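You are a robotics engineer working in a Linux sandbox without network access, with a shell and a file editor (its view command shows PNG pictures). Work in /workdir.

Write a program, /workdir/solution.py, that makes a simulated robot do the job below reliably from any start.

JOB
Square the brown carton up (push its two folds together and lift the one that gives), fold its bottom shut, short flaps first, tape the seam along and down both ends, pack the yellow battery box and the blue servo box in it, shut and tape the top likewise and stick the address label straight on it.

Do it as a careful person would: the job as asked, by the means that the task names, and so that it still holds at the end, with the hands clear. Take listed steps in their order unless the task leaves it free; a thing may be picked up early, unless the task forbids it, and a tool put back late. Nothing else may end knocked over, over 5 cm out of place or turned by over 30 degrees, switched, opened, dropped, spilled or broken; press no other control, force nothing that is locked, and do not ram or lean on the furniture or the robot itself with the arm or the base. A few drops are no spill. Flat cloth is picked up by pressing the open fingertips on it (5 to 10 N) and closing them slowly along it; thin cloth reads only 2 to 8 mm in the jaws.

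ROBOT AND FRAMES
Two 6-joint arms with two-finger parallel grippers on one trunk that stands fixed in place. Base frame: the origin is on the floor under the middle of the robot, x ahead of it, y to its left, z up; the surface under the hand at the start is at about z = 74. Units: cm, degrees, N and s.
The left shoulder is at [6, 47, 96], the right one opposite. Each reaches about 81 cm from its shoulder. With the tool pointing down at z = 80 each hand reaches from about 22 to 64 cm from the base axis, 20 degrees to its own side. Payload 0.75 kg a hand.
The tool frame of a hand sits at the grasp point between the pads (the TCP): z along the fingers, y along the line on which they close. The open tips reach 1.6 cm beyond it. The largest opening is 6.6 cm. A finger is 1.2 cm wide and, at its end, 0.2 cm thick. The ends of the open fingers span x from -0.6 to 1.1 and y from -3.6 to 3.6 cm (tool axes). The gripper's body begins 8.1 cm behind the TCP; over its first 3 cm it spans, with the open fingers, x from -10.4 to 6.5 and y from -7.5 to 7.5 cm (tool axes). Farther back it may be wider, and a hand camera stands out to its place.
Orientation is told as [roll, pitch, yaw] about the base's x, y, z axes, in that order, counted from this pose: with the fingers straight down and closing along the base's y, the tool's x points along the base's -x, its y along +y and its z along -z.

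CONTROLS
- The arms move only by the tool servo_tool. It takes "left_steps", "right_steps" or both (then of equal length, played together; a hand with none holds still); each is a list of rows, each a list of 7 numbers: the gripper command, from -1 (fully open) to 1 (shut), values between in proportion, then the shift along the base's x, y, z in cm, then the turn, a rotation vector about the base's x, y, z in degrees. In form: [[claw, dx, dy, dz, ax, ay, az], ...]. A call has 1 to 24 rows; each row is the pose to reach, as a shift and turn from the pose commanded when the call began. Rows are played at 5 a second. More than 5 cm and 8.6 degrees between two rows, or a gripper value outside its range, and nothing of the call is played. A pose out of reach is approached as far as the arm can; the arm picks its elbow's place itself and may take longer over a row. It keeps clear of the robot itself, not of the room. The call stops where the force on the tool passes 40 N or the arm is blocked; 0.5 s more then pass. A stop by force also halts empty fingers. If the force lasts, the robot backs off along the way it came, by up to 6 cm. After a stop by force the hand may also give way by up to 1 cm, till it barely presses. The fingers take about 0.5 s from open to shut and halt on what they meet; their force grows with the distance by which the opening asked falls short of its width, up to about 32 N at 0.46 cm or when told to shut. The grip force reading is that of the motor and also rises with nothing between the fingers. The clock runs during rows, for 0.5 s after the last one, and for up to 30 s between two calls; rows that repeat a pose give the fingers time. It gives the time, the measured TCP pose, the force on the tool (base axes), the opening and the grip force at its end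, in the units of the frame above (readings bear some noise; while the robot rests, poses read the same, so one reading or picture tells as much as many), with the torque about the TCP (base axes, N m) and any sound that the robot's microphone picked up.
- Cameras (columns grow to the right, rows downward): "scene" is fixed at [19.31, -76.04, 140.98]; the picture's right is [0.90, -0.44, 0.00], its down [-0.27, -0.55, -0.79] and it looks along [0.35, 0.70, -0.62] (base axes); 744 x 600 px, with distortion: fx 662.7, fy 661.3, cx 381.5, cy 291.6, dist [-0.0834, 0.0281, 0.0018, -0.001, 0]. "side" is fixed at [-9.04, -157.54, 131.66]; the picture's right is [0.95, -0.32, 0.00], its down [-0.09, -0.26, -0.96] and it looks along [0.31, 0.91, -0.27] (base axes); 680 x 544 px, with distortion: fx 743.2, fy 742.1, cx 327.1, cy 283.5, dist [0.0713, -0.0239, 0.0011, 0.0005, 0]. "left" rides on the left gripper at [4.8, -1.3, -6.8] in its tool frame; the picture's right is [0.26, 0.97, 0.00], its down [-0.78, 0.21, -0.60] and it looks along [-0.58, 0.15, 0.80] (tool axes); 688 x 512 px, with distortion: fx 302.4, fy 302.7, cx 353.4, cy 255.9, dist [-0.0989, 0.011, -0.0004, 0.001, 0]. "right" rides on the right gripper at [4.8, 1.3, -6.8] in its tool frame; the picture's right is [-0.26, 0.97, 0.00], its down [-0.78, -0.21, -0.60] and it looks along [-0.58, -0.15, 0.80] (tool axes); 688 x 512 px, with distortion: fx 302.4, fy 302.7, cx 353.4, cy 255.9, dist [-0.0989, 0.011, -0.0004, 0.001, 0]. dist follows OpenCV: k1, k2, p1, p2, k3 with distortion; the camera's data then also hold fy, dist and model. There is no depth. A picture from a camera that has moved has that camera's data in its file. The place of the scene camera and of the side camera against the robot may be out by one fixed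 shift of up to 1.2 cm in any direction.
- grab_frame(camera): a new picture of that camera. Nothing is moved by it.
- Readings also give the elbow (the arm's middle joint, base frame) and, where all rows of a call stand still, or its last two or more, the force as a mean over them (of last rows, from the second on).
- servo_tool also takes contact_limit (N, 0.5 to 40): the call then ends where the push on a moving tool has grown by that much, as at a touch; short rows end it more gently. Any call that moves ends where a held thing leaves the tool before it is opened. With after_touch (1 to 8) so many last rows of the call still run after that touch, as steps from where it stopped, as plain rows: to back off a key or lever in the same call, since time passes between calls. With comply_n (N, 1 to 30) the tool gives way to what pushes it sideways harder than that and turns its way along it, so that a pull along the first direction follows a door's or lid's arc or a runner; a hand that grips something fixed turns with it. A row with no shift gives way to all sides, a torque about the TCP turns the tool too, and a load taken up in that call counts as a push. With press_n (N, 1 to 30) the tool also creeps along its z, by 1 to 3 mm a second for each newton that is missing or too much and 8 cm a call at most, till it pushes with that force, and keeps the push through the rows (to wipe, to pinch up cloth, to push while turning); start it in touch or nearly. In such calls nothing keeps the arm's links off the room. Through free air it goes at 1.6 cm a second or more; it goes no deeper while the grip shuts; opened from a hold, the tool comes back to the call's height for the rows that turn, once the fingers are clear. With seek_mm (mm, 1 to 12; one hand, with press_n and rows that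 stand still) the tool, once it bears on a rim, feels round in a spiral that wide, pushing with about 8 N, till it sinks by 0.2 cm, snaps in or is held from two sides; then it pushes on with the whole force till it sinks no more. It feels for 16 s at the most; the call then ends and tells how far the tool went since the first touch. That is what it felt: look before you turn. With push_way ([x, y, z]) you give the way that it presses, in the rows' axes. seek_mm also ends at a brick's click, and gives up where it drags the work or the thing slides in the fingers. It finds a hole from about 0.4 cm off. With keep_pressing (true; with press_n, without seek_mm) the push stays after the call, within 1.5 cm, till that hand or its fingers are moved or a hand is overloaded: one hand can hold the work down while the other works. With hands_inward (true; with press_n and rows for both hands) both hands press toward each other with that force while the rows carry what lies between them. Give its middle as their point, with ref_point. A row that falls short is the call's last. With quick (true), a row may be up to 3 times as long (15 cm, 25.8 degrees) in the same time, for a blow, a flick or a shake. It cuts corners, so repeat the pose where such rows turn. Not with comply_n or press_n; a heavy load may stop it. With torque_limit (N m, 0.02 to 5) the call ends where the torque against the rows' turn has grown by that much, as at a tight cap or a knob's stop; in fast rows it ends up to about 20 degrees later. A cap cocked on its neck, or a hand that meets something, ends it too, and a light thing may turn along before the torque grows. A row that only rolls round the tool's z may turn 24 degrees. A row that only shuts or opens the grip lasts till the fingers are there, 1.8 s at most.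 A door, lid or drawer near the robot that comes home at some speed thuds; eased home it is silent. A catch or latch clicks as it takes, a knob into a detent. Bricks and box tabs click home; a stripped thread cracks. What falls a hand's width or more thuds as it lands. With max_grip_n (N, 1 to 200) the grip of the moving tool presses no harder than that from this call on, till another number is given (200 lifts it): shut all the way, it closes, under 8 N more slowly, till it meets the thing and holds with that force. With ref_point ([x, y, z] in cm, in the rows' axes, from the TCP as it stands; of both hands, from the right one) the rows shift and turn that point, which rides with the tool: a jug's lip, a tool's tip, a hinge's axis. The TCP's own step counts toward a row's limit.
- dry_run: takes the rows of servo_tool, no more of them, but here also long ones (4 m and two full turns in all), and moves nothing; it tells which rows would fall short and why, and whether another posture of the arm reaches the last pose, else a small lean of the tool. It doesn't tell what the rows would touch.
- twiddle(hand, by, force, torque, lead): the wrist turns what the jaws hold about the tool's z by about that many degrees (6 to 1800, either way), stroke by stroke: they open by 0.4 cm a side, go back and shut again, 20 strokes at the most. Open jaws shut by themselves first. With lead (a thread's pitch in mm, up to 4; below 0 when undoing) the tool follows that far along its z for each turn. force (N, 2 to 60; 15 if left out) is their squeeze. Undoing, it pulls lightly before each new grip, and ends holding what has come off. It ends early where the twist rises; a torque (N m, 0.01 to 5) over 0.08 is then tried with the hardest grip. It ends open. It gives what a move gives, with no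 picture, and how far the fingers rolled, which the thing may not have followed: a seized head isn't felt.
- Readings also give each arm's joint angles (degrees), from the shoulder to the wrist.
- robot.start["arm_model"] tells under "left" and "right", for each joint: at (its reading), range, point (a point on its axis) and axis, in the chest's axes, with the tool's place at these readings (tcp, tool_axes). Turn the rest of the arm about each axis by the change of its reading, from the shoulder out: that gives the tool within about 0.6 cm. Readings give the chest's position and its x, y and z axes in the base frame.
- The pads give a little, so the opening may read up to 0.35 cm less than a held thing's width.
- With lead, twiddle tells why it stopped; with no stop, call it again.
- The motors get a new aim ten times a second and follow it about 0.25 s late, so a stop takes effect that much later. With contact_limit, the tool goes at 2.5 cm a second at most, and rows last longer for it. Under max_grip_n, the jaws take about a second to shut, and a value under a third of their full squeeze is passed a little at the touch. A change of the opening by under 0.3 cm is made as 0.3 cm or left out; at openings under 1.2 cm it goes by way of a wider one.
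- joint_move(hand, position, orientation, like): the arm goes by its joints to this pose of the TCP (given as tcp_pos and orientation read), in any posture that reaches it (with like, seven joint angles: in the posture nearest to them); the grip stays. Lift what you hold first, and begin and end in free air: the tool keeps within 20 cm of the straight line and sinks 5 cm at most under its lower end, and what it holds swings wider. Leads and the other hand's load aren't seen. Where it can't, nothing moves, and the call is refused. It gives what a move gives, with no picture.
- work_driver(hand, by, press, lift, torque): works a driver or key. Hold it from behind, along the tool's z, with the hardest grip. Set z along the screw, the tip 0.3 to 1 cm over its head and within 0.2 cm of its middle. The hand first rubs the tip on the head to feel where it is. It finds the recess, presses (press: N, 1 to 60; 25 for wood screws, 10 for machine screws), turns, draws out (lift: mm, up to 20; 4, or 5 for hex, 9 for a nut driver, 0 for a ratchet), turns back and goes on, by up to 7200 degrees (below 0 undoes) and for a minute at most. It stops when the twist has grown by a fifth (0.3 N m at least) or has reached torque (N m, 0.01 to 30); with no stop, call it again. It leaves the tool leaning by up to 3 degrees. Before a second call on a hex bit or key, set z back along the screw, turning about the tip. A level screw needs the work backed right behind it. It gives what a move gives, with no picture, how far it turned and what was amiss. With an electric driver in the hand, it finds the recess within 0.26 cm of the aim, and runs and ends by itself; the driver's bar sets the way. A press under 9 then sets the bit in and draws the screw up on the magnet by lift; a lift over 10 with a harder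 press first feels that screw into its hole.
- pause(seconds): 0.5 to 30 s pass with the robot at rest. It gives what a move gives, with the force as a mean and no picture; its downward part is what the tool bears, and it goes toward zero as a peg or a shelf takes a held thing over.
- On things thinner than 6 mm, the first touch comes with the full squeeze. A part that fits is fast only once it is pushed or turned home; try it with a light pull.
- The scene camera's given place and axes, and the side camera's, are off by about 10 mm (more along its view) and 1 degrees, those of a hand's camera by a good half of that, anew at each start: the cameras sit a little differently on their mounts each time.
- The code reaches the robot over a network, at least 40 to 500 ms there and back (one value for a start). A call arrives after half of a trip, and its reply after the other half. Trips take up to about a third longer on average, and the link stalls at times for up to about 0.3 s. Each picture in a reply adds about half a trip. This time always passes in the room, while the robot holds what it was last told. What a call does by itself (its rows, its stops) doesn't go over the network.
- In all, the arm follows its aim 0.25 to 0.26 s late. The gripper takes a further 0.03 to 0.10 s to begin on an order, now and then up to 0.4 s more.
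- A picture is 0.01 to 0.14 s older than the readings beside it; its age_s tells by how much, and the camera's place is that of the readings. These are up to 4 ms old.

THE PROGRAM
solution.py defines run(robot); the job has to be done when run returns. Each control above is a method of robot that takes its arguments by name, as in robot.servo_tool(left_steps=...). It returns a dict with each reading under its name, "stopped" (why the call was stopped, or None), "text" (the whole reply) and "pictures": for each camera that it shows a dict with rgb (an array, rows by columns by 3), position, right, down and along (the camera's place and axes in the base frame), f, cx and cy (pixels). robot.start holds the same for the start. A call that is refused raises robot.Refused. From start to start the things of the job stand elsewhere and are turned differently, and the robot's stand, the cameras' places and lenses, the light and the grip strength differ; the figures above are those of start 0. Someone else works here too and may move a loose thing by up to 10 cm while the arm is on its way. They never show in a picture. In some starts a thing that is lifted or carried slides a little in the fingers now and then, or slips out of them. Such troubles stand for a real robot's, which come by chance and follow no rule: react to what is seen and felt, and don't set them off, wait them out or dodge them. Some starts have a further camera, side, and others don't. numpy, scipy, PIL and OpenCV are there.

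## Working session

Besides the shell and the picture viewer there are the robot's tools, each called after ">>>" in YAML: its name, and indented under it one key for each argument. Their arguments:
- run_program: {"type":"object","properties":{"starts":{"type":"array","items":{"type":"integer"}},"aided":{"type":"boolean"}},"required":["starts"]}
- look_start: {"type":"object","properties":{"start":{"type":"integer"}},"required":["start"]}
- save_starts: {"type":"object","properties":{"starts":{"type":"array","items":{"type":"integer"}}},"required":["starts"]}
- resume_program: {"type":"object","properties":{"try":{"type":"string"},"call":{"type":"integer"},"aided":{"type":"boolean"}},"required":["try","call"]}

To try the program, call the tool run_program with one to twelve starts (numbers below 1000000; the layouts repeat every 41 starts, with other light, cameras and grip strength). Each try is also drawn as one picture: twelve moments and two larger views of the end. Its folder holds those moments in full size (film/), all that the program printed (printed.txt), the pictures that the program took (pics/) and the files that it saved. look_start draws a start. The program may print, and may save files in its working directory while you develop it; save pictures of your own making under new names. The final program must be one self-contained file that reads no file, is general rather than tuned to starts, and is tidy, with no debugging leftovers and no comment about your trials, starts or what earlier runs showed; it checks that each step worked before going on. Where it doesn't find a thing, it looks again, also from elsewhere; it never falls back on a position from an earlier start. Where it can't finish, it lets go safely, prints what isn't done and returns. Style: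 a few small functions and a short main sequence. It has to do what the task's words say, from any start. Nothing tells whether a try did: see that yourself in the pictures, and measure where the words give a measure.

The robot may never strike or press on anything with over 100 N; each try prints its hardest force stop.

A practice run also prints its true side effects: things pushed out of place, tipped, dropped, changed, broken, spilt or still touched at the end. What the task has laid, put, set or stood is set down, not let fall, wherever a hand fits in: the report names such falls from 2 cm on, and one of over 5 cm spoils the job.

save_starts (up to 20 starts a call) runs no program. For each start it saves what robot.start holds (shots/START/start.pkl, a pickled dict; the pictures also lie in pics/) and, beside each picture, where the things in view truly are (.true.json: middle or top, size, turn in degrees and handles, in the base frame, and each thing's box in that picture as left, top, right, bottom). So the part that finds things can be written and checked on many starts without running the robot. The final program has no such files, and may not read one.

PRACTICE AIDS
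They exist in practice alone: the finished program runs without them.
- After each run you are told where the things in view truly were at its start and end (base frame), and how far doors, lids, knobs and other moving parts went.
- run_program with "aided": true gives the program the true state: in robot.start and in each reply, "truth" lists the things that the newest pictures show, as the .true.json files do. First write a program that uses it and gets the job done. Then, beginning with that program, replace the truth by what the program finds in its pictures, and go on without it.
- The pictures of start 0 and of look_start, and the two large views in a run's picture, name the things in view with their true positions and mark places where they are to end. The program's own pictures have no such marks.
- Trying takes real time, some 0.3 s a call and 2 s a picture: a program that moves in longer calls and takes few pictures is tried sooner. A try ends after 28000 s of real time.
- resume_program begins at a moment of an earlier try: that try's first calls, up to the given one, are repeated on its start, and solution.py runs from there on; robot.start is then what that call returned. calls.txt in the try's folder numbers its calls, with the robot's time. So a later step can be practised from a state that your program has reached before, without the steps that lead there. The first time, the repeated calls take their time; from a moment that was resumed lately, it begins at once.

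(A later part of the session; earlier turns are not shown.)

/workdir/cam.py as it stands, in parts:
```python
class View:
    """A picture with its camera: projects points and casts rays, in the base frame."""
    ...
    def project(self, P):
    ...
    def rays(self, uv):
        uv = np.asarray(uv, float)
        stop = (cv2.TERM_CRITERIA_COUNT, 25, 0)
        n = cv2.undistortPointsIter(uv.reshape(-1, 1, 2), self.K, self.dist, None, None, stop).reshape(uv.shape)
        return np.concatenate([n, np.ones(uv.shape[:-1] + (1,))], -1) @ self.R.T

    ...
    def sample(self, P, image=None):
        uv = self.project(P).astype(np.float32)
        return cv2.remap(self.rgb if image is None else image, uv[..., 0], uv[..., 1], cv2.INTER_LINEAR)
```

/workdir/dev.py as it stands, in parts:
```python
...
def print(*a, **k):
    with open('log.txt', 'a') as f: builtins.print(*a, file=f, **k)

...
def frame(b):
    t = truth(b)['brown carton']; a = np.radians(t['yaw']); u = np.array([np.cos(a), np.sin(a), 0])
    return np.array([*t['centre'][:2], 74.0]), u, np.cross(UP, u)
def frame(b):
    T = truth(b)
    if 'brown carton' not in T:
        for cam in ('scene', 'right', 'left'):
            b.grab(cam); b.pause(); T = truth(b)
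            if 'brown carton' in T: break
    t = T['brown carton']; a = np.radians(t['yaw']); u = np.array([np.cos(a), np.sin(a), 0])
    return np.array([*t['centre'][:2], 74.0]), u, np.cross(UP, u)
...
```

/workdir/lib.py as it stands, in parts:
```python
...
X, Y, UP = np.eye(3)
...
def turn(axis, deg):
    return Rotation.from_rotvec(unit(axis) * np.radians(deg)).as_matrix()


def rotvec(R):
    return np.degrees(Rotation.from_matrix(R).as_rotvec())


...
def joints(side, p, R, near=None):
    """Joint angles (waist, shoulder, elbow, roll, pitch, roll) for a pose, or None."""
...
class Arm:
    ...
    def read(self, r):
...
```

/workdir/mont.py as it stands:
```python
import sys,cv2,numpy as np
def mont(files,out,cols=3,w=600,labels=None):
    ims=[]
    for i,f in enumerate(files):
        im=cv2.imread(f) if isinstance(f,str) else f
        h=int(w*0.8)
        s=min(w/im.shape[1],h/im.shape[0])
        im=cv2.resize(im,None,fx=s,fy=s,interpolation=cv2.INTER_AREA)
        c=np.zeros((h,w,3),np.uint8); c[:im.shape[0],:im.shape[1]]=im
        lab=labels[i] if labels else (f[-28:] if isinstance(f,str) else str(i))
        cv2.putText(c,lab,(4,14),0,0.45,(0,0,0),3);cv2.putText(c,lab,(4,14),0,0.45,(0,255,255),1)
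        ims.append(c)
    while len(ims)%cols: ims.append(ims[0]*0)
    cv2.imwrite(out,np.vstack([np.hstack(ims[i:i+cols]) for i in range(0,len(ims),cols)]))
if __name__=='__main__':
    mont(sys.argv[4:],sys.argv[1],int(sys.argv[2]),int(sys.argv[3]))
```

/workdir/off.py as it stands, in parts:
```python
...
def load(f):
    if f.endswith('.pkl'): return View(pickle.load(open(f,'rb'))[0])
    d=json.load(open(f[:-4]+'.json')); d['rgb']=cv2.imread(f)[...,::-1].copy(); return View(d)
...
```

```bash
cd /workdir && cat gun.py tp.py e_flip.py b.sh l.sh off.py lay.py
```

```text
ROLLER = np.array([14.15, -5.05, 0])
def gun_R(psi, phi):
    s = turn(UP, psi) @ X; f = np.radians(phi)
    gx = np.cos(f) * s - np.sin(f) * UP; gy = np.sin(f) * s + np.cos(f) * UP
    return np.column_stack([gx, gy, np.cross(gx, gy)])
def gt(b, tag=''):
    t = truth(b).get('red tape gun'); print(f'[{b.calls}]', tag, b.R.p, b.R.force.round(1), b.R.torque, b.R.width, t and (t['centre'], t['yaw'], t['tilt'], t['foot_top_z']), [(n, v) for n, v in truth(b).items() if 'tape' in n and 'gun' not in n] or '', [l for l in b.last['text'].split('\n') if 'sound' in l or 'hear' in l] or '')
def body(b):
    """centre (at table), u, w (front wall -> back wall, horizontal) of a standing carton"""
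    T = truth(b)
    if not all(n in T for n in ('left wall', 'right wall')):
        for cam in ('scene', 'side', 'right', 'left'):
            b.grab(cam)
        b.pause(); T = truth(b)
    l, r = np.array(T['left wall']['centre']), np.array(T['right wall']['centre'])
    u = unit((r - l) * [1, 1, 0]); c = (l + r) / 2
    return c, u, np.cross(UP, u)
def G(w): return 1 - 2 * w / 6.6
FLIP = np.diag([-1.0, -1.0, 1.0])
def best(a, poses):
    """the poses, or the same with the hand rolled half a turn, whichever is better for the joints"""
    def cost(ps):
        qs = [joints(a.side, p[0], p[1]) for p in ps]
        if any(q is None for q in qs): return 1e9
        return max(abs(q[5]) for q in qs) + max([np.abs(q - r).max() for q, r in zip(qs, qs[1:])] + [0])
    return min([poses, [(p[0], p[1] @ FLIP, *p[2:]) for p in poses]], key=cost)
def hold(b, a, depth, touch=4, way=-UP):
    """touch, then command a known depth further"""
    b.press(a, touch, way, rows=8); p = a.p
    b.move(a, a.aim_p + depth * way, step=0.6, lead=False)
    return p
def bear(b, a, force, way=-UP, most=5):
    """the tool goes on along the way until it pushes with that force"""
    gone = 0
    while gone < most:
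        miss = force + a.force @ way
        if miss < 0.5 and gone: break
        d = float(np.clip(miss / 10, 0.3, 1.0)); gone += d
        if b.move(a, a.aim_p + d * way, step=0.5): break
    return a.p
GR = turn(Y, -38) @ DOWN @ FLIP; GRIP = np.array([-5.2, -1.7, 0]) + 0.5 * GR[:, 2]
def troller(b):
    t = truth(b)['red tape gun']; return np.array(t['centre']) + b.R.R @ GR.T @ ROLLER, t['foot_top_z'][0]
def extra(b):
    return [l for l in b.last['text'].split('\n') if not l.startswith(('left', 'right', 'chest', 'time_s', 'stopped in', 'stops so'))] or ''
class Job:
    def __init__(s, b):
        s.b = b; c, u, w = body(b); s.u = -u; s.w = np.cross(UP, s.u); s.psi = np.degrees(np.arctan2(s.u[1], s.u[0])); s.top = c + 4.9 * UP
    def at(s, al, up, phi=78, side=0):
        G = gun_R(s.psi, phi); return s.top + al * s.u + up * UP + side * s.w + G @ (GRIP - ROLLER), G @ GR
    def rep(s, tag):
        b = s.b; R = b.R; p, z = troller(b); d = p - s.top
        print(f'[{b.calls}] {tag} roller al {d @ s.u:.1f} side {d @ s.w:.1f} up {d[2]:.1f} ({z + 1.2 - s.top[2]:.1f}) F {R.force @ s.u:.1f} {R.force @ s.w:.1f} {R.force[2]:.1f} w {R.width} q {R.q.round()} carton {body(b)[0]}', extra(b))
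    def go(s, *p, **k):
        s.b.go({s.b.R: [s.at(*a) for a in p]}, lead=False, **{'step': 0.6, 'ang': 3, **k}); s.rep(p[-1])
def clamp(m, w, sg, e, roll, half):
    z = -sg * w; x = turn(w, roll) @ UP; R = np.column_stack([x, np.cross(z, x), z])
    R = turn(R[:, 1], -e * np.sign(x[2])) @ R
    return m + sg * w * half - R @ [0, 0, 1.6], R
def run(robot):
    b = Bot(robot); L, R = b.L, b.R
    restore(b, '060_start13/ck_a.pkl'); b.grab('side'); b.pause()
    c, u, w = body(b); u = -u; w = -w
    off = {a: [np.zeros(3), np.eye(3)] for a in (L, R)}
    def both(z, e, roll, half):
        m = np.array([c[0], c[1], z]); return {L: clamp(m, w, 1, e, roll, half), R: clamp(m, w, -1, e, roll, half)}
    def go(*pts, fix=False, **k):
        ps = [both(*p) for p in pts]; b.go({a: [(p[a][0] + off[a][0], off[a][1] @ p[a][1]) for p in ps] for a in (L, R)}, **k)
        err = {a: (a.p + 1.6 * a.R[:, 2] - ps[-1][a][0] - 1.6 * ps[-1][a][1][:, 2], rotvec(a.R @ ps[-1][a][1].T)) for a in (L, R)}
        if fix:
            for a in (L, R):
                d = -err[a][0]; off[a][0] = off[a][0] + 0.8 * (d - w * (d @ w)); off[a][1] = ps[-1][a][1] @ a.R.T @ off[a][1]
        T = truth(b); t = T['brown carton']
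        print(b.calls, np.round(pts[-1], 1), *[np.round(v, 1) for a in (L, R) for v in err[a]], 'F', round(L.force @ w), round(R.force @ w), t['centre'], T['back wall']['centre'], t['yaw'], t['tilt'])
    b.go({a: [(a.aim_p + UP * max(0, 100 - a.aim_p[2]),)] for a in (L, R)})
    b.travel({a: (*p, OPEN) for a, p in both(99, 8, 15, 11).items()})
    go((85.6, 8, 15, 10), free=True); half = 8.0
    while half > 6.3:
        go((85.6, 8, 15, half), step=0.6)
        if (L.force - R.force) @ w / 2 > 13: break
        half -= 0.3
    go((88, 8, 15, half), step=1, fix=True); go((95, 0, 15, half), step=1.5, fix=True); snap(b, 'b', ['side'])
    for r in (-30, -75, -120, -165): go((95, 0, r + 22, half), (95, 0, r, half), fix=True)
    go((84, 10, -165, half), step=1.5, fix=True); snap(b, 'e', ['side'])
    go((80.3, 10, -165, half), step=0.7); snap(b, 'f', ['side']); go((79.8, 20, -165, half + 0.3), step=0.7)
    off = {a: [np.zeros(3), np.eye(3)] for a in (L, R)}
    go((80.5, 25, -165, 10), step=0.7); go((98, 25, -165, 13), free=True); tr(b, 'end'); ckpt(b, 'a')
#!/bin/bash
cd /workdir; cat lib.py cam.py dev.py "$@" > solution.py; python3 -c "import solution"
#!/bin/bash
# l.sh [cols w glob...] : print the last run's log, make a montage
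cd /workdir; d=$(ls -d runs/* | sort -V | tail -1); echo $d; cat $d/log.txt | cut -c1-${CUT:-200}
if [ -n "$1" ]; then c=$1; w=$2; shift 2; cd $d; python3 /workdir/mont.py /workdir/v/a.png $c $w $(eval ls -tr $@); fi
import os,json,glob,pickle,sys
exec(open('/workdir/lib.py').read()+open('/workdir/cam.py').read()+open('/workdir/dev.py').read()); print=builtins.print
def load(f):
    if f.endswith('.pkl'): return View(pickle.load(open(f,'rb'))[0])
    d=json.load(open(f[:-4]+'.json')); d['rgb']=cv2.imread(f)[...,::-1].copy(); return View(d)
def ortho(v,o,ax,ay,xr,yr,ppc=30,grid=True):
    xs=np.arange(xr[0],xr[1],1/ppc); ys=np.arange(yr[1],yr[0],-1/ppc)
    P=np.array(o)+xs[None,:,None]*np.array(ax)+ys[:,None,None]*np.array(ay)
    im=v.sample(P)[...,::-1].copy()
    if grid:
        g=im.copy()
        for x in range(int(np.ceil(xr[0])),int(xr[1])+1):
            u=int((x-xr[0])*ppc); cv2.line(g,(u,0),(u,im.shape[0]),(255,255,0) if x%5 else (0,255,0),1)
            if x%5==0: cv2.putText(im,str(x),(u+2,12),0,.45,(0,255,0),1)
        for y in range(int(np.ceil(yr[0])),int(yr[1])+1):
            u=int((yr[1]-y)*ppc); cv2.line(g,(0,u),(im.shape[1],u),(255,255,0) if y%5 else (0,255,0),1)
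            if y%5==0: cv2.putText(im,str(y),(2,u-2),0,.45,(0,255,0),1)
        im=cv2.addWeighted(im,.75,g,.25,0)
    return im
import json,numpy as np
def things(s):
    d={}
    for c in ('scene','side','left','right'):
        try:
            for t in json.load(open(f'/workdir/shots/{s}/pics/000_{c}.true.json'))['things']: d[t['name']]=t
        except FileNotFoundError: pass
    return d
if __name__=='__main__':
  for s in range(41):
    d=things(s)
    if 'brown carton' not in d: print(s,'no carton'); continue
    c=np.array(d['brown carton']['centre'][:2]); a=np.radians(d['brown carton']['yaw']); u=np.array([np.cos(a),np.sin(a)]); h=np.array([-u[1],u[0]])
    f=lambda n:'%5.0f,%4.0f'%((np.array(d[n]['centre'][:2])-c)@u,(np.array(d[n]['centre'][:2])-c)@h) if n in d else '     -    '
    print('%2d c=%4.0f,%4.0f yaw %4.0f'%(s,*c,d['brown carton']['yaw']),'gun',f('red tape gun'),'yel',f('yellow battery box'),'blu',f('blue servo box'),'lab',f('address label'), 'gunxy',d.get('red tape gun',{}).get('centre',[0,0])[:2])
```

```bash
cd /workdir && sed -n '/^def run/,$p' runs/074_start13/solution.py; ls runs/074_start13 runs/074_start0 runs/074_start20 | head -150 | tr '\n' ' '; cat runs/074_start13/log.txt | cut -c1-200 | tail -20
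```

```text
def run(robot):
    b = Bot(robot); L, R = b.L, b.R
    rng = np.random.default_rng(1)
    park = {L: (np.array([30., 40, 108]), DOWN, OPEN), R: (np.array([30., -55, 108]), DOWN, OPEN)}
    b.travel(park); snap(b, 's', ['scene']); b.pause()
    for a in (R, L):
        k = 0
        while k < 26:
            tip = np.array([rng.uniform(28, 48), rng.uniform(-30, -2) if a is R else rng.uniform(-16, 14), rng.uniform(89, 98)])
            az = np.degrees(np.arctan2(tip[1] - (47 if a is L else -47), tip[0] - 6)) + rng.uniform(-45, 45); e = rng.uniform(25, 90)
            z = turn(UP, az) @ turn(Y, e) @ X; Rm = turn(z, rng.choice([0, 0, 180, 90, -90]) + rng.uniform(-20, 20)) @ tool(z, turn(UP, az) @ Y)
            q = joints(a.side, tip, Rm)
            if slack(a.side, tip, Rm) < 8 or abs(q[4]) < 12: continue
            cam = tip + Rm @ CAMT[a.side][0]; d = Rm @ CAMT[a.side][1][:, 2]
            if d[2] > -0.6: continue
            hit = cam + d * (74 - cam[2]) / d[2]
            if not (30 < hit[0] < 55 and -28 < hit[1] < 10): continue
            if min((tip + Rm @ v)[2] for v in ([-10.4, 0, -9.6], [6.5, 0, -8], [0, 7.5, -8], [0, -7.5, -8])) < 87: continue
            b.move(a, a.aim_p + UP * max(0, 100 - a.aim_p[2]))
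            if b.travel({a: (tip + 3 * UP, Rm, OPEN)}) or b.move(a, tip): continue
            snap(b, f'c{k:02}', [a.side]); k += 1
        b.move(a, a.aim_p + 5 * UP); b.travel({a: park[a]})
    snap(b, 't', ['scene'])
runs/074_start0: c00_left.pkl c00_left.png c00_right.pkl c00_right.png c01_left.pkl c01_left.png c01_right.pkl c01_right.png c02_right.pkl c02_right.png c03_right.pkl c03_right.png c04_right.pkl c04_right.png c05_right.pkl c05_right.png c06_right.pkl c06_right.png c07_right.pkl c07_right.png c08_right.pkl c08_right.png c09_right.pkl c09_right.png c10_right.pkl c10_right.png c11_right.pkl c11_right.png c12_right.pkl c12_right.png c13_right.pkl c13_right.png c14_right.pkl c14_right.png c15_right.pkl c15_right.png c16_right.pkl c16_right.png c17_right.pkl c17_right.png c18_right.pkl c18_right.png c19_right.pkl c19_right.png c20_right.pkl c20_right.png c21_right.pkl c21_right.png c22_right.pkl c22_right.png c23_right.pkl c23_right.png c24_right.pkl c24_right.png c25_right.pkl c25_right.png calls.txt film film.png log.txt pics printed.txt s_scene.pkl s_scene.png solution.py  runs/074_start13: c00_left.pkl c00_left.png c00_right.pkl c00_right.png c01_left.pkl c01_left.png c01_right.pkl c01_right.png c02_right.pkl c02_right.png c03_right.pkl c03_right.png c04_right.pkl c04_right.png c05_right.pkl c05_right.png c06_right.pkl c06_right.png c07_right.pkl c07_right.png c08_right.pkl c08_right.png c09_right.pkl c09_right.png c10_right.pkl c10_right.png c11_right.pkl c11_right.png c12_right.pkl c12_right.png c13_right.pkl c13_right.png c14_right.pkl c14_right.png c15_right.pkl c15_right.png c16_right.pkl c16_right.png c17_right.pkl c17_right.png c18_right.pkl c18_right.png c19_right.pkl c19_right.png c20_right.pkl c20_right.png c21_right.pkl c21_right.png c22_right.pkl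 c22_right.png c23_right.pkl c23_right.png c24_right.pkl c24_right.png c25_right.pkl c25_right.png calls.txt film film.png log.txt pics printed.txt s_scene.pkl s_scene.png solution.py  runs/074_start20: c00_left.pkl c00_left.png c00_right.pkl c00_right.png c01_left.pkl c01_left.png c01_right.pkl c01_right.png c02_right.pkl c02_right.png c03_right.pkl c03_right.png c04_right.pkl c04_right.png c05_right.pkl REACH right 1 2 [ 47.08  -7.7  100.  ] [ 0.02  0.07 -1.  ] None
STOP 69 out of reach ['right hand out of reach, approached as far as the arm can: row 2 (row 2: the arm is stretched; short by 0.3 cm and 0.0 degrees)']
REACH left 1 5 [36.39 -8.05 93.51] [ 0.04 -0.24 -0.97] None
STOP 123 out of reach ['left hand out of reach, approached as far as the arm can: row 3 (row 3: the arm is stretched; short by 2.1 cm and 0.0 degrees)']
```

View /workdir/start0/pics/000_scene.png

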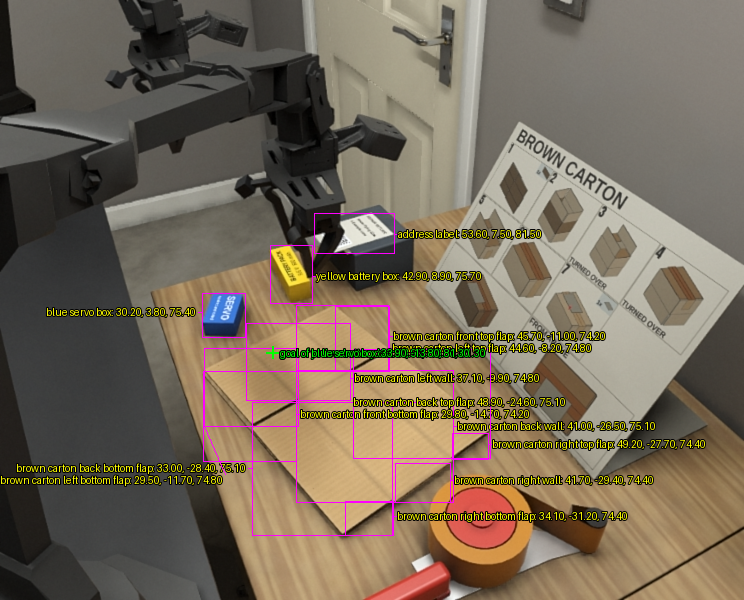

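```bash
cd /workdir && python3 mont.py v/a.png 5 340 runs/074_start13/c0[0-9]_right.png runs/074_start13/c1[0-4]_right.png && cat > ba.py <<'EOF'
exec(open('/workdir/off.py').read())
from scipy.optimize import least_squares
from scipy.sparse import lil_matrix
import itertools
run=sys.argv[1]
fs=sorted(glob.glob(f'{run}/c*_right.pkl'))
D=[pickle.load(open(f,'rb')) for f in fs]; V=[View(d[0]) for d in D]
print(D[0][0].keys(), [ (k,v) for k,v in D[0][0].items() if k!='rgb'])
# ortho images at table height for matching
ppc=14; x0,x1,y0,y1=15,70,-50,25
xs=np.arange(x0,x1,1/ppc); ys=np.arange(y0,y1,1/ppc)
P=np.stack([*np.meshgrid(xs,ys),np.full((len(ys),len(xs)),74.0)],-1)
sift=cv2.SIFT_create(3000,contrastThreshold=0.01); F=[]
for v in V:
    uv=v.project(P); ok=(uv[...,0]>3)&(uv[...,0]<684)&(uv[...,1]>3)&(uv[...,1]<508)&(((P-v.p)@v.R[:,2])>0.45*np.linalg.norm(P-v.p,axis=-1))
    im=cv2.cvtColor(v.sample(P),cv2.COLOR_RGB2GRAY); ok&=im>50
    ok=cv2.erode(ok.astype(np.uint8),np.ones((9,9)))
    k,d=sift.detectAndCompute(im,ok); q=np.array([p.pt for p in k]); W=np.column_stack([x0+q[:,0]/ppc,y0+q[:,1]/ppc,np.full(len(q),74.)])
    F.append((W,v.project(W),d))
print([len(f[0]) for f in F])
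M=[]
bf=cv2.BFMatcher()
for i,j in itertools.combinations(range(len(V)),2):
    m=[a for a,b in bf.knnMatch(F[i][2],F[j][2],k=2) if a.distance<0.8*b.distance]
    a=np.array([x.queryIdx for x in m],int); b=np.array([x.trainIdx for x in m],int)
    if len(a)<8: continue
    ok=np.linalg.norm(F[i][0][a]-F[j][0][b],axis=1)<7; a,b=a[ok],b[ok]
    if len(a)<10: continue
    H,inl=cv2.findHomography(F[i][0][a,:2],F[j][0][b,:2],cv2.RANSAC,0.25)
    if inl is None or inl.sum()<10: continue
    inl=inl.ravel()>0; M.append((i,j,a[inl],b[inl]))
print(len(M),'pairs',sum(len(m[2]) for m in M), np.bincount([x for m in M for x in m[:2]],minlength=len(V)))
pickle.dump((F,M),open(f'{run}/match.pk','wb'))
EOF
python3 ba.py runs/074_start13; python3 ba.py runs/074_start0;  python3 ba.py runs/074_start20
```

```text
dict_keys(['position', 'right', 'down', 'along', 'f', 'cx', 'cy', 'fy', 'dist', 'model', 'age_s', 'rgb']) [('position', array([ 36.96, -13.91,  97.74])), ('right', array([ 0.89, -0.46, -0.07])), ('down', array([-0.45, -0.89,  0.12])), ('along', array([-0.12, -0.07, -0.99])), ('f', 302.4), ('cx', 353.4), ('cy', 255.9), ('fy', 302.7), ('dist', array([-0.1 ,  0.01, -0.  ,  0.  ,  0.  ])), ('model', 'radial'), ('age_s', 0.03)]
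[1856, 2075, 1460, 1540, 2292, 2301, 2533, 2093, 2083, 2040, 1878, 2650, 1666, 1871, 1797, 2236, 2122, 1444, 2541, 1734, 2058, 1893, 1834, 2506, 2507, 1932]
289 pairs 8491 [20 25 20 21 24 24 25 24 23 23 22 25 13 25 20 22 23 22 23 18 20 24 21 22 25 24]
dict_keys(['position', 'right', 'down', 'along', 'f', 'cx', 'cy', 'fy', 'dist', 'model', 'age_s', 'rgb']) [('position', array([ 36.94, -13.91,  97.59])), ('right', array([ 0.89, -0.45, -0.07])), ('down', array([-0.44, -0.89,  0.12])), ('along', array([-0.12, -0.07, -0.99])), ('f', 302.4), ('cx', 353.4), ('cy', 255.9), ('fy', 302.7), ('dist', array([-0.1 ,  0.01, -0.  ,  0.  ,  0.  ])), ('model', 'radial'), ('age_s', 0.047)]
[999, 1196, 750, 931, 1332, 1308, 1526, 1103, 1190, 1081, 1209, 1414, 1053, 1158, 1348, 1307, 919, 1021, 1630, 872, 1144, 1107, 1236, 1525, 1635, 1116]
305 pairs 10402 [24 24 18 22 25 25 25 25 25 24 23 25 25 23 21 25 21 23 23 21 21 24 24 25 25 24]
dict_keys(['position', 'right', 'down', 'along', 'f', 'cx', 'cy', 'fy', 'dist', 'model', 'age_s', 'rgb']) [('position', array([ 36.97, -13.92,  97.47])), ('right', array([ 0.89, -0.45, -0.08])), ('down', array([-0.44, -0.89,  0.11])), ('along', array([-0.12, -0.07, -0.99])), ('f', 302.4), ('cx', 353.4), ('cy', 255.9), ('fy', 302.7), ('dist', array([-0.1 ,  0.01, -0.  ,  0.  ,  0.  ])), ('model', 'radial'), ('age_s', 0.033)]
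[567, 576, 466, 586, 846, 731, 1104, 666, 735, 690, 800, 1072, 705, 523, 1001, 891, 634, 530, 926, 492, 541, 834, 666, 1112, 842, 659]
300 pairs 8550 [21 23 17 23 25 23 25 25 25 24 23 25 24 22 20 25 23 21 24 22 21 25 23 24 25 22]
```

View /workdir/v/a.png

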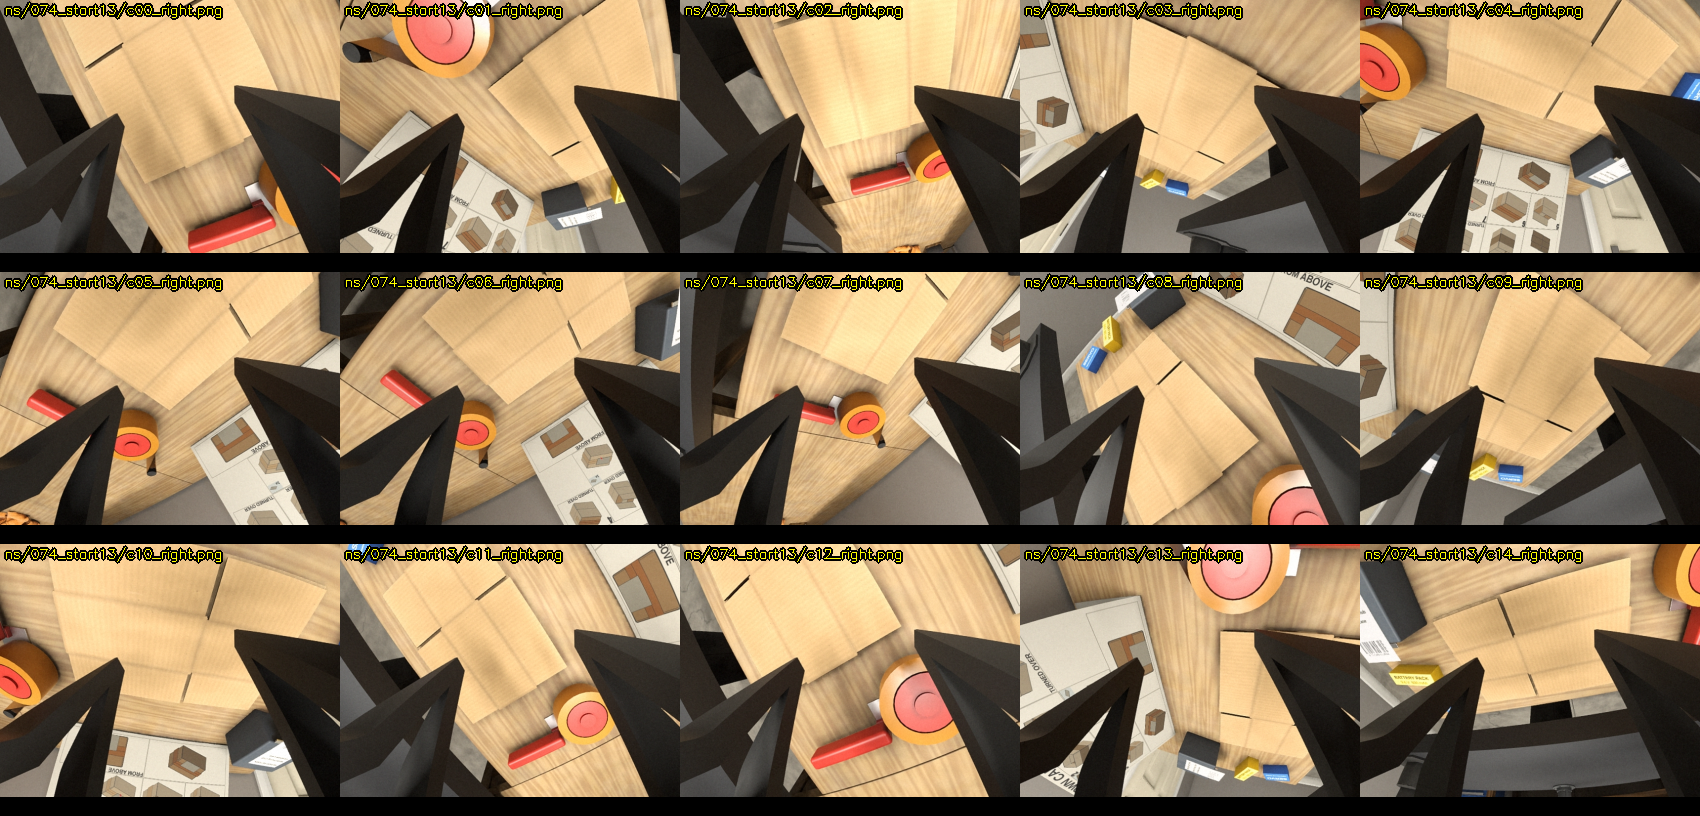

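```bash
cd /workdir && cat > ba2.py <<'EOF'
exec(open('/workdir/off.py').read())
from scipy.optimize import least_squares
from scipy.sparse import lil_matrix, coo_matrix
from scipy.sparse.csgraph import connected_components
run=sys.argv[1]
fs=sorted(glob.glob(f'{run}/c*_right.pkl'))
D=[pickle.load(open(f,'rb')) for f in fs]; V=[View(d[0]) for d in D]
F,M=pickle.load(open(f'{run}/match.pk','rb'))
o=np.cumsum([0]+[len(f[0]) for f in F])
a=np.concatenate([o[m[0]]+m[2] for m in M]); b=np.concatenate([o[m[1]]+m[3] for m in M])
n,lab=connected_components(coo_matrix((np.ones(len(a)),(a,b)),shape=(o[-1],o[-1])),directed=False)
cam=np.concatenate([np.full(len(f[0]),i) for i,f in enumerate(F)]); UV=np.concatenate([f[1] for f in F]); W=np.concatenate([f[0] for f in F])
cnt=np.bincount(lab); keep=cnt[lab]>=4
idx=np.where(keep)[0]; _,pt=np.unique(lab[idx],return_inverse=True); cam=cam[idx]; UV=UV[idx]; W=W[idx]
NP=pt.max()+1; P=np.array([W[pt==k].mean(0) for k in range(NP)])
nrm=np.array([ (V[c].rays(uv)@V[c].R)[:2] for c,uv in zip(cam,UV)])
Cp=np.array([v.p for v in V]); CR=np.array([v.R for v in V]); N=len(V)
for it in range(25):
    c=np.einsum('ni,nij->nj',P[pt]-Cp[cam],CR[cam]); r=(c[:,:2]/c[:,2:]-nrm)*302
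    e=np.linalg.norm(r,axis=1); w=1/(1+(e/(8 if it<6 else 0.8))**2)
    Jc=np.zeros((len(c),2,3)); Jc[:,0,0]=Jc[:,1,1]=302/c[:,2]; Jc[:,:,2]=-302*c[:,:2]/c[:,2:]**2
    JP=Jc@CR[cam].transpose(0,2,1); d=P[pt]-Cp[cam]; Jw=np.cross(JP,d[:,None,:])
    J=np.concatenate([-JP,Jw],2)
    rows=np.repeat(np.arange(2*len(c)),9); cols=np.concatenate([6*cam[:,None]+np.arange(6),6*N+3*pt[:,None]+np.arange(3)],1); cols=np.repeat(cols,2,0).ravel()
    A=coo_matrix(((np.concatenate([J,JP],2)*np.sqrt(w)[:,None,None]).ravel(),(rows,cols))).tocsr()
    H=(A.T@A).toarray(); g=A.T@(r*np.sqrt(w)[:,None]).ravel()
    pr=np.concatenate([np.tile([.1,.1,.1,10,10,10],N),np.tile([1e-3,1e-3,1e-2],NP)]); H+=np.diag(pr)
    x=-np.linalg.solve(H,g)
    for i in range(N): Cp[i]+=x[6*i:6*i+3]; CR[i]=Rotation.from_rotvec(x[6*i+3:6*i+6]).as_matrix()@CR[i]
    P+=x[6*N:].reshape(-1,3)
print(NP,'pts',len(cam),'obs median err',np.median(e),'inl',(e<1.5).mean(), 'z pct',np.percentile(P[:,2],[5,25,50,75,95]))
pickle.dump((Cp,CR,P,np.bincount(cam,e<1.5)),open(f'{run}/ba.pk','wb'))
for i in range(N):
    q=np.delete(np.array(D[i][1]['right_joint angles']),2)
    print(i,int(np.bincount(cam,e<1.5)[i]),Cp[i]-V[i].p,rotvec(CR[i]@V[i].R.T),q.round())
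EOF
python3 ba2.py runs/074_start13; python3 ba2.py runs/074_start0 | head -1;  python3 ba2.py runs/074_start20 | head -1
```

```text
684 pts 4538 obs median err 0.6224850788336576 inl 0.7419568091670339 z pct [73.58 73.82 73.94 74.05 75.05]
0 50 [-0.42  0.5  -0.53] [-0.68  1.35  0.57] [ 41.  10. 116.  29.  30. 122.]
1 206 [ 0.09 -0.23  0.01] [-0.96  0.09 -0.54] [ 33.  20.  90.   2.  70. -36.]
2 64 [-0.57  0.15 -0.48] [-1.61 -0.54 -0.65] [ 60.  22.  90.  -7.  62. 148.]
3 110 [-0.09  0.01 -0.32] [-0.48  0.84  0.13] [ 36.   6. 119.   8.  38. -98.]
4 211 [-0.19  0.32  0.07] [-0.99 -0.32 -0.55] [52. 20. 85. -1. 67. 13.]
5 159 [-0.21  0.16 -0.18] [-1.38 -0.18 -0.48] [49. 18. 92.  2. 60. 76.]
6 160 [-0.31 -0.04  0.07] [-1.31 -0.01 -0.37] [46.  8. 97.  8. 64. 63.]
7 169 [-0.28 -0.29 -0.02] [-1.26 -0.27 -0.66] [ 55.   1. 110.  -7.  56. 100.]
8 179 [0.39 0.98 0.1 ] [1.16 1.13 1.91] [ 21.  17. 115.  90.  36.  71.]
9 133 [-0.13  0.12 -0.05] [-0.84  0.15 -0.52] [ 42.  25.  83.  -1.  68. -92.]
10 113 [-0.49  0.43 -0.24] [-1.25 -0.64 -0.48] [58. 33. 76.  0. 73. 32.]
11 92 [ 0.06  0.42 -0.03] [-0.99  1.16 -0.01] [ 38.  16.  90.  14.  51. 140.]
12 39 [ 0.04  0.21 -0.44] [-0.47  1.51  0.8 ] [ 22.  14. 110.  36.  42. 105.]
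13 202 [ 0.54 -0.37 -0.01] [-0.32 -0.05 -0.55] [ 32.  14.  98. -14.  54. -62.]
14 74 [-0.11  0.55  0.08] [-1.23  0.44 -0.83] [  43.   47.   39.    3.   91. -137.]
15 173 [ 0.22 -0.12  0.08] [ 1.11 -1.45 -0.18] [ 69.   5. 138. -84.  41. -55.]
16 110 [-0.18  0.37 -0.23] [-1.41 -0.42 -0.8 ] [ 56.  31.  74.  -8.  68. 123.]
17 101 [ 0.06  0.61 -0.25] [-0.74  1.4   0.53] [  29.   20.   98.   24.   46. -166.]
18 109 [ 0.7  -0.17  0.36] [ 0.21 -0.46 -0.87] [  48.   16.   96.  -42.   49. -103.]
19 60 [ 0.77 -0.06 -0.05] [-0.57 -0.22 -0.92] [ 45.  18.  99. -31.  38. 153.]
20 61 [0.21 0.15 0.09] [-1.46  0.2  -0.82] [ 42.  40.  48.  -1.  89. 122.]
21 205 [-0.34  0.66  0.02] [-0.56  1.16  0.82] [ 35.  15. 106.  47.  46.  16.]
22 156 [-0.11 -0.32 -0.24] [-0.73 -0.15 -0.33] [ 37.  12. 102.   1.  64. -36.]
23 96 [0.39 0.21 0.02] [-0.34  0.3  -0.99] [  47.   35.   63.  -16.   71. -135.]
24 197 [ 0.66 -0.28 -0.01] [-0.11  0.05 -0.62] [  43.    3.  121.  -43.   27. -115.]
25 138 [-0.18 -0.36 -0.18] [-0.8  -0.13 -0.39] [ 45.  -3. 121.  -1.  49.   6.]
721 pts 5068 obs median err 0.35657163462877217 inl 0.8370165745856354 z pct [71.69 72.44 74.25 74.83 78.91]
556 pts 3957 obs median err 0.2892735766423966 inl 0.8865301996461966 z pct [72.54 73.39 73.89 74.58 76.32]
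```

```bash
cd /workdir && cat > ba3.py <<'EOF'
exec(open('/workdir/off.py').read())
from scipy.optimize import least_squares
def chain(q):
    a1,a2,a3,a4,a5,a6=q
    R1=turn(UP,a1); up=R1@turn(Y,a2); fo=up@turn(Y,a3); R4=fo@turn(UP,a4); R5=R4@turn(Y,a5); R=R5@turn(UP,a6)
    S=np.array([6,-47,96.]); E=S+up@[5.95,0,30]; Wp=E+30*fo[:,2]; T=Wp+20*R[:,2]
    ax=[UP,R1[:,1],R1[:,1],fo[:,2],R4[:,1],R[:,2]]; pts=[S,S,E,Wp,Wp,Wp]
    ms=[((S+E)/2,0.8,2),(E+15*fo[:,2],0.75,3),(Wp+8*R[:,2]-1.0*R[:,0],0.9,6)]
    tq=np.array([sum(m*9.81*np.cross(c-pts[j],-UP)@ax[j] for c,m,k in ms if j<k)/100 for j in range(6)])
    return T,R,tq
for run in sys.argv[1:]:
    fs=sorted(glob.glob(f'{run}/c*_right.pkl')); D=[pickle.load(open(f,'rb')) for f in fs]; V=[View(d[0]) for d in D]
    Cp,CR,P,cnt=pickle.load(open(f'{run}/ba.pk','rb'))
    Q=[];Mt=[]
    for d,v in zip(D,V):
        a=Arm('right'); a.read(d[1]); q=joints('right',a.p,a.R,a.q); Q.append(q); Mt.append((a.R.T@(v.p-a.p),a.R.T@v.R))
    TQ=np.array([chain(q)[2] for q in Q]); cen=np.array([40,-15,74.])
    def pred(x,i):
        dq=x[:6]+x[6:12]*TQ[i]+x[12:18]*np.tanh(TQ[i]/0.05)
        T,R,_=chain(Q[i]+dq); return T+R@(Mt[i][0]+x[18:21]),R@Rotation.from_rotvec(np.radians(x[21:24])).as_matrix()@Mt[i][1],T,R
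    def res(x,sig):
        G=Rotation.from_rotvec(np.radians(x[27:30])).as_matrix(); out=[]
        for i in range(len(Q)):
            p,R,_,_=pred(x,i); w=min(1,np.sqrt(cnt[i]/100))
            out+=[w*(cen+x[24:27]+(1+x[30]/100)*G@(Cp[i]-cen)-p)/0.1,w*rotvec(G@CR[i]@R.T)/0.2]
        return np.concatenate(out+[x/sig])
    for name,sk,sb in (('offs',1e-3,1e-3),('offs+k',3,1e-3),('offs+b',1e-3,3),('all',3,3)):
        sig=np.concatenate([np.full(6,2.),np.full(6,sk),np.full(6,sb),np.full(3,.4),np.full(3,.6),np.full(3,5.),np.full(3,10.),[20]])
        r=least_squares(res,np.zeros(31),args=(sig,),loss='soft_l1'); x=r.x; e=r.fun[:6*len(Q)].reshape(-1,2,3)
        print(run[-8:],name,'rms cm',np.sqrt((e[:,0]**2).mean(0))*.1,'deg',np.sqrt((e[:,1]**2).mean(0))*.2)
        if name!='offs': print('    off',x[:6],'k',x[6:12],'b',x[12:18],'cam',x[18:24],'gauge',x[24:])
    E=np.array([np.concatenate([pred(x,i)[2]-chain(Q[i])[0],rotvec(pred(x,i)[3]@chain(Q[i])[1].T)]) for i in range(len(Q))]); print('  TCP err mean',E.mean(0),'sd',E.std(0))
print(TQ.mean(0),TQ.std(0))
EOF
python3 ba3.py runs/074_start13 runs/074_start0 runs/074_start20
```

```text
_start13 offs rms cm [0.04 0.04 0.06] deg [0.11 0.09 0.04]
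_start13 offs+k rms cm [0.04 0.04 0.06] deg [0.11 0.09 0.04]
    off [ 0.05 -0.23  0.03 -0.88  1.55  1.64] k [-0.    0.01 -0.06 -0.07 -0.04  0.59] b [ 0. -0.  0.  0.  0.  0.] cam [-0.37 -0.11  1.02  0.13 -0.33  0.13] gauge [-0.1  -0.41  0.56 -0.22  0.29 -0.96 -5.16]
_start13 offs+b rms cm [0.04 0.04 0.06] deg [0.11 0.09 0.04]
    off [ 0.06 -0.02 -0.06 -0.88  1.54  1.65] k [-0.  0. -0. -0. -0.  0.] b [ 0.   -0.03 -0.13  0.   -0.02  0.05] cam [-0.38 -0.11  1.03  0.13 -0.33  0.13] gauge [-0.11 -0.41  0.49 -0.25  0.34 -0.96 -5.21]
_start13 all rms cm [0.04 0.04 0.06] deg [0.11 0.08 0.04]
    off [ 0.05 -0.07  0.02 -0.88  1.55  1.64] k [-0.    0.02 -0.07 -0.3  -0.07  0.1 ] b [-0.   -0.16  0.04  0.04  0.01  0.04] cam [-0.37 -0.11  1.02  0.14 -0.34  0.13] gauge [-0.1  -0.41  0.56 -0.22  0.3  -0.96 -5.15]
  TCP err mean [-0.15 -0.37  0.16 -0.89  0.44 -1.11] sd [0.19 0.2  0.11 0.62 0.67 0.64]
4_start0 offs rms cm [0.03 0.03 0.03] deg [0.05 0.04 0.05]
4_start0 offs+k rms cm [0.03 0.03 0.02] deg [0.05 0.04 0.05]
    off [-0.1   0.24  0.25  1.94 -2.08  0.91] k [ 0.   -0.01  0.01  0.1  -0.04  0.42] b [ 0.  0.  0.  0. -0.  0.] cam [-0.43 -0.09 -0.18  0.61  0.13  0.08] gauge [ 0.02  1.65  0.68  3.87 -0.1  -1.21 -3.45]
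4_start0 offs+b rms cm [0.03 0.03 0.03] deg [0.05 0.04 0.05]
    off [-0.1   0.05  0.1   1.94 -2.07  0.91] k [ 0. -0. -0.  0.  0.  0.] b [-0.    0.1   0.22  0.02 -0.    0.04] cam [-0.43 -0.09 -0.19  0.61  0.13  0.08] gauge [ 0.01  1.64  0.69  3.87 -0.1  -1.21 -3.45]
4_start0 all rms cm [0.03 0.03 0.02] deg [0.05 0.04 0.05]
    off [-0.1   0.08  0.08  1.94 -2.07  0.91] k [ 0.   -0.01  0.01  0.1   0.04  0.08] b [ 0.    0.17  0.18  0.   -0.02  0.03] cam [-0.43 -0.09 -0.18  0.61  0.13  0.08] gauge [ 0.02  1.65  0.67  3.87 -0.1  -1.21 -3.45]
  TCP err mean [ 0.08  0.58 -0.22  2.28  0.44 -1.7 ] sd [0.29 0.31 0.19 0.63 0.66 0.79]
_start20 offs rms cm [0.03 0.03 0.03] deg [0.06 0.05 0.03]
_start20 offs+k rms cm [0.03 0.03 0.02] deg [0.06 0.05 0.03]
    off [ 0.04  0.25 -0.03  0.17  1.08  3.23] k [-0.    0.01 -0.01  0.21  0.12  0.16] b [ 0.  0. -0. -0. -0.  0.] cam [-0.98  0.72  1.63  0.02 -0.37  0.07] gauge [-0.63  0.27  0.73  1.41  2.2  -3.34 -9.54]
_start20 offs+b rms cm [0.03 0.03 0.03] deg [0.06 0.06 0.03]
    off [ 0.04  0.09 -0.04  0.17  1.09  3.23] k [ 0.  0.  0.  0.  0. -0.] b [ 0.    0.2  -0.08  0.01  0.    0.02] cam [-0.98  0.72  1.62  0.02 -0.37  0.07] gauge [-0.59  0.31  0.8   1.47  2.13 -3.34 -9.55]
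_start20 all rms cm [0.03 0.03 0.02] deg [0.06 0.05 0.03]
    off [ 0.04  0.08 -0.01  0.17  1.08  3.23] k [-0.    0.01 -0.01  0.35  0.18  0.01] b [ 0.    0.18 -0.03 -0.03 -0.01  0.01] cam [-0.98  0.72  1.63  0.02 -0.37  0.07] gauge [-0.63  0.28  0.73  1.41  2.2  -3.34 -9.54]
  TCP err mean [-0.28 -0.16 -0.28 -0.03  1.51 -2.95] sd [0.11 0.13 0.08 0.8  0.79 0.54]
[0.   6.46 3.54 0.01 0.08 0.  ] [0.   1.18 0.27 0.15 0.13 0.02]
```

```bash
cd /workdir
python3 mont.py v/a.png 7 270 $(for i in $(seq 1 28); do echo shots/$i/pics/000_right.png; done)
```

```text
(no output)
```

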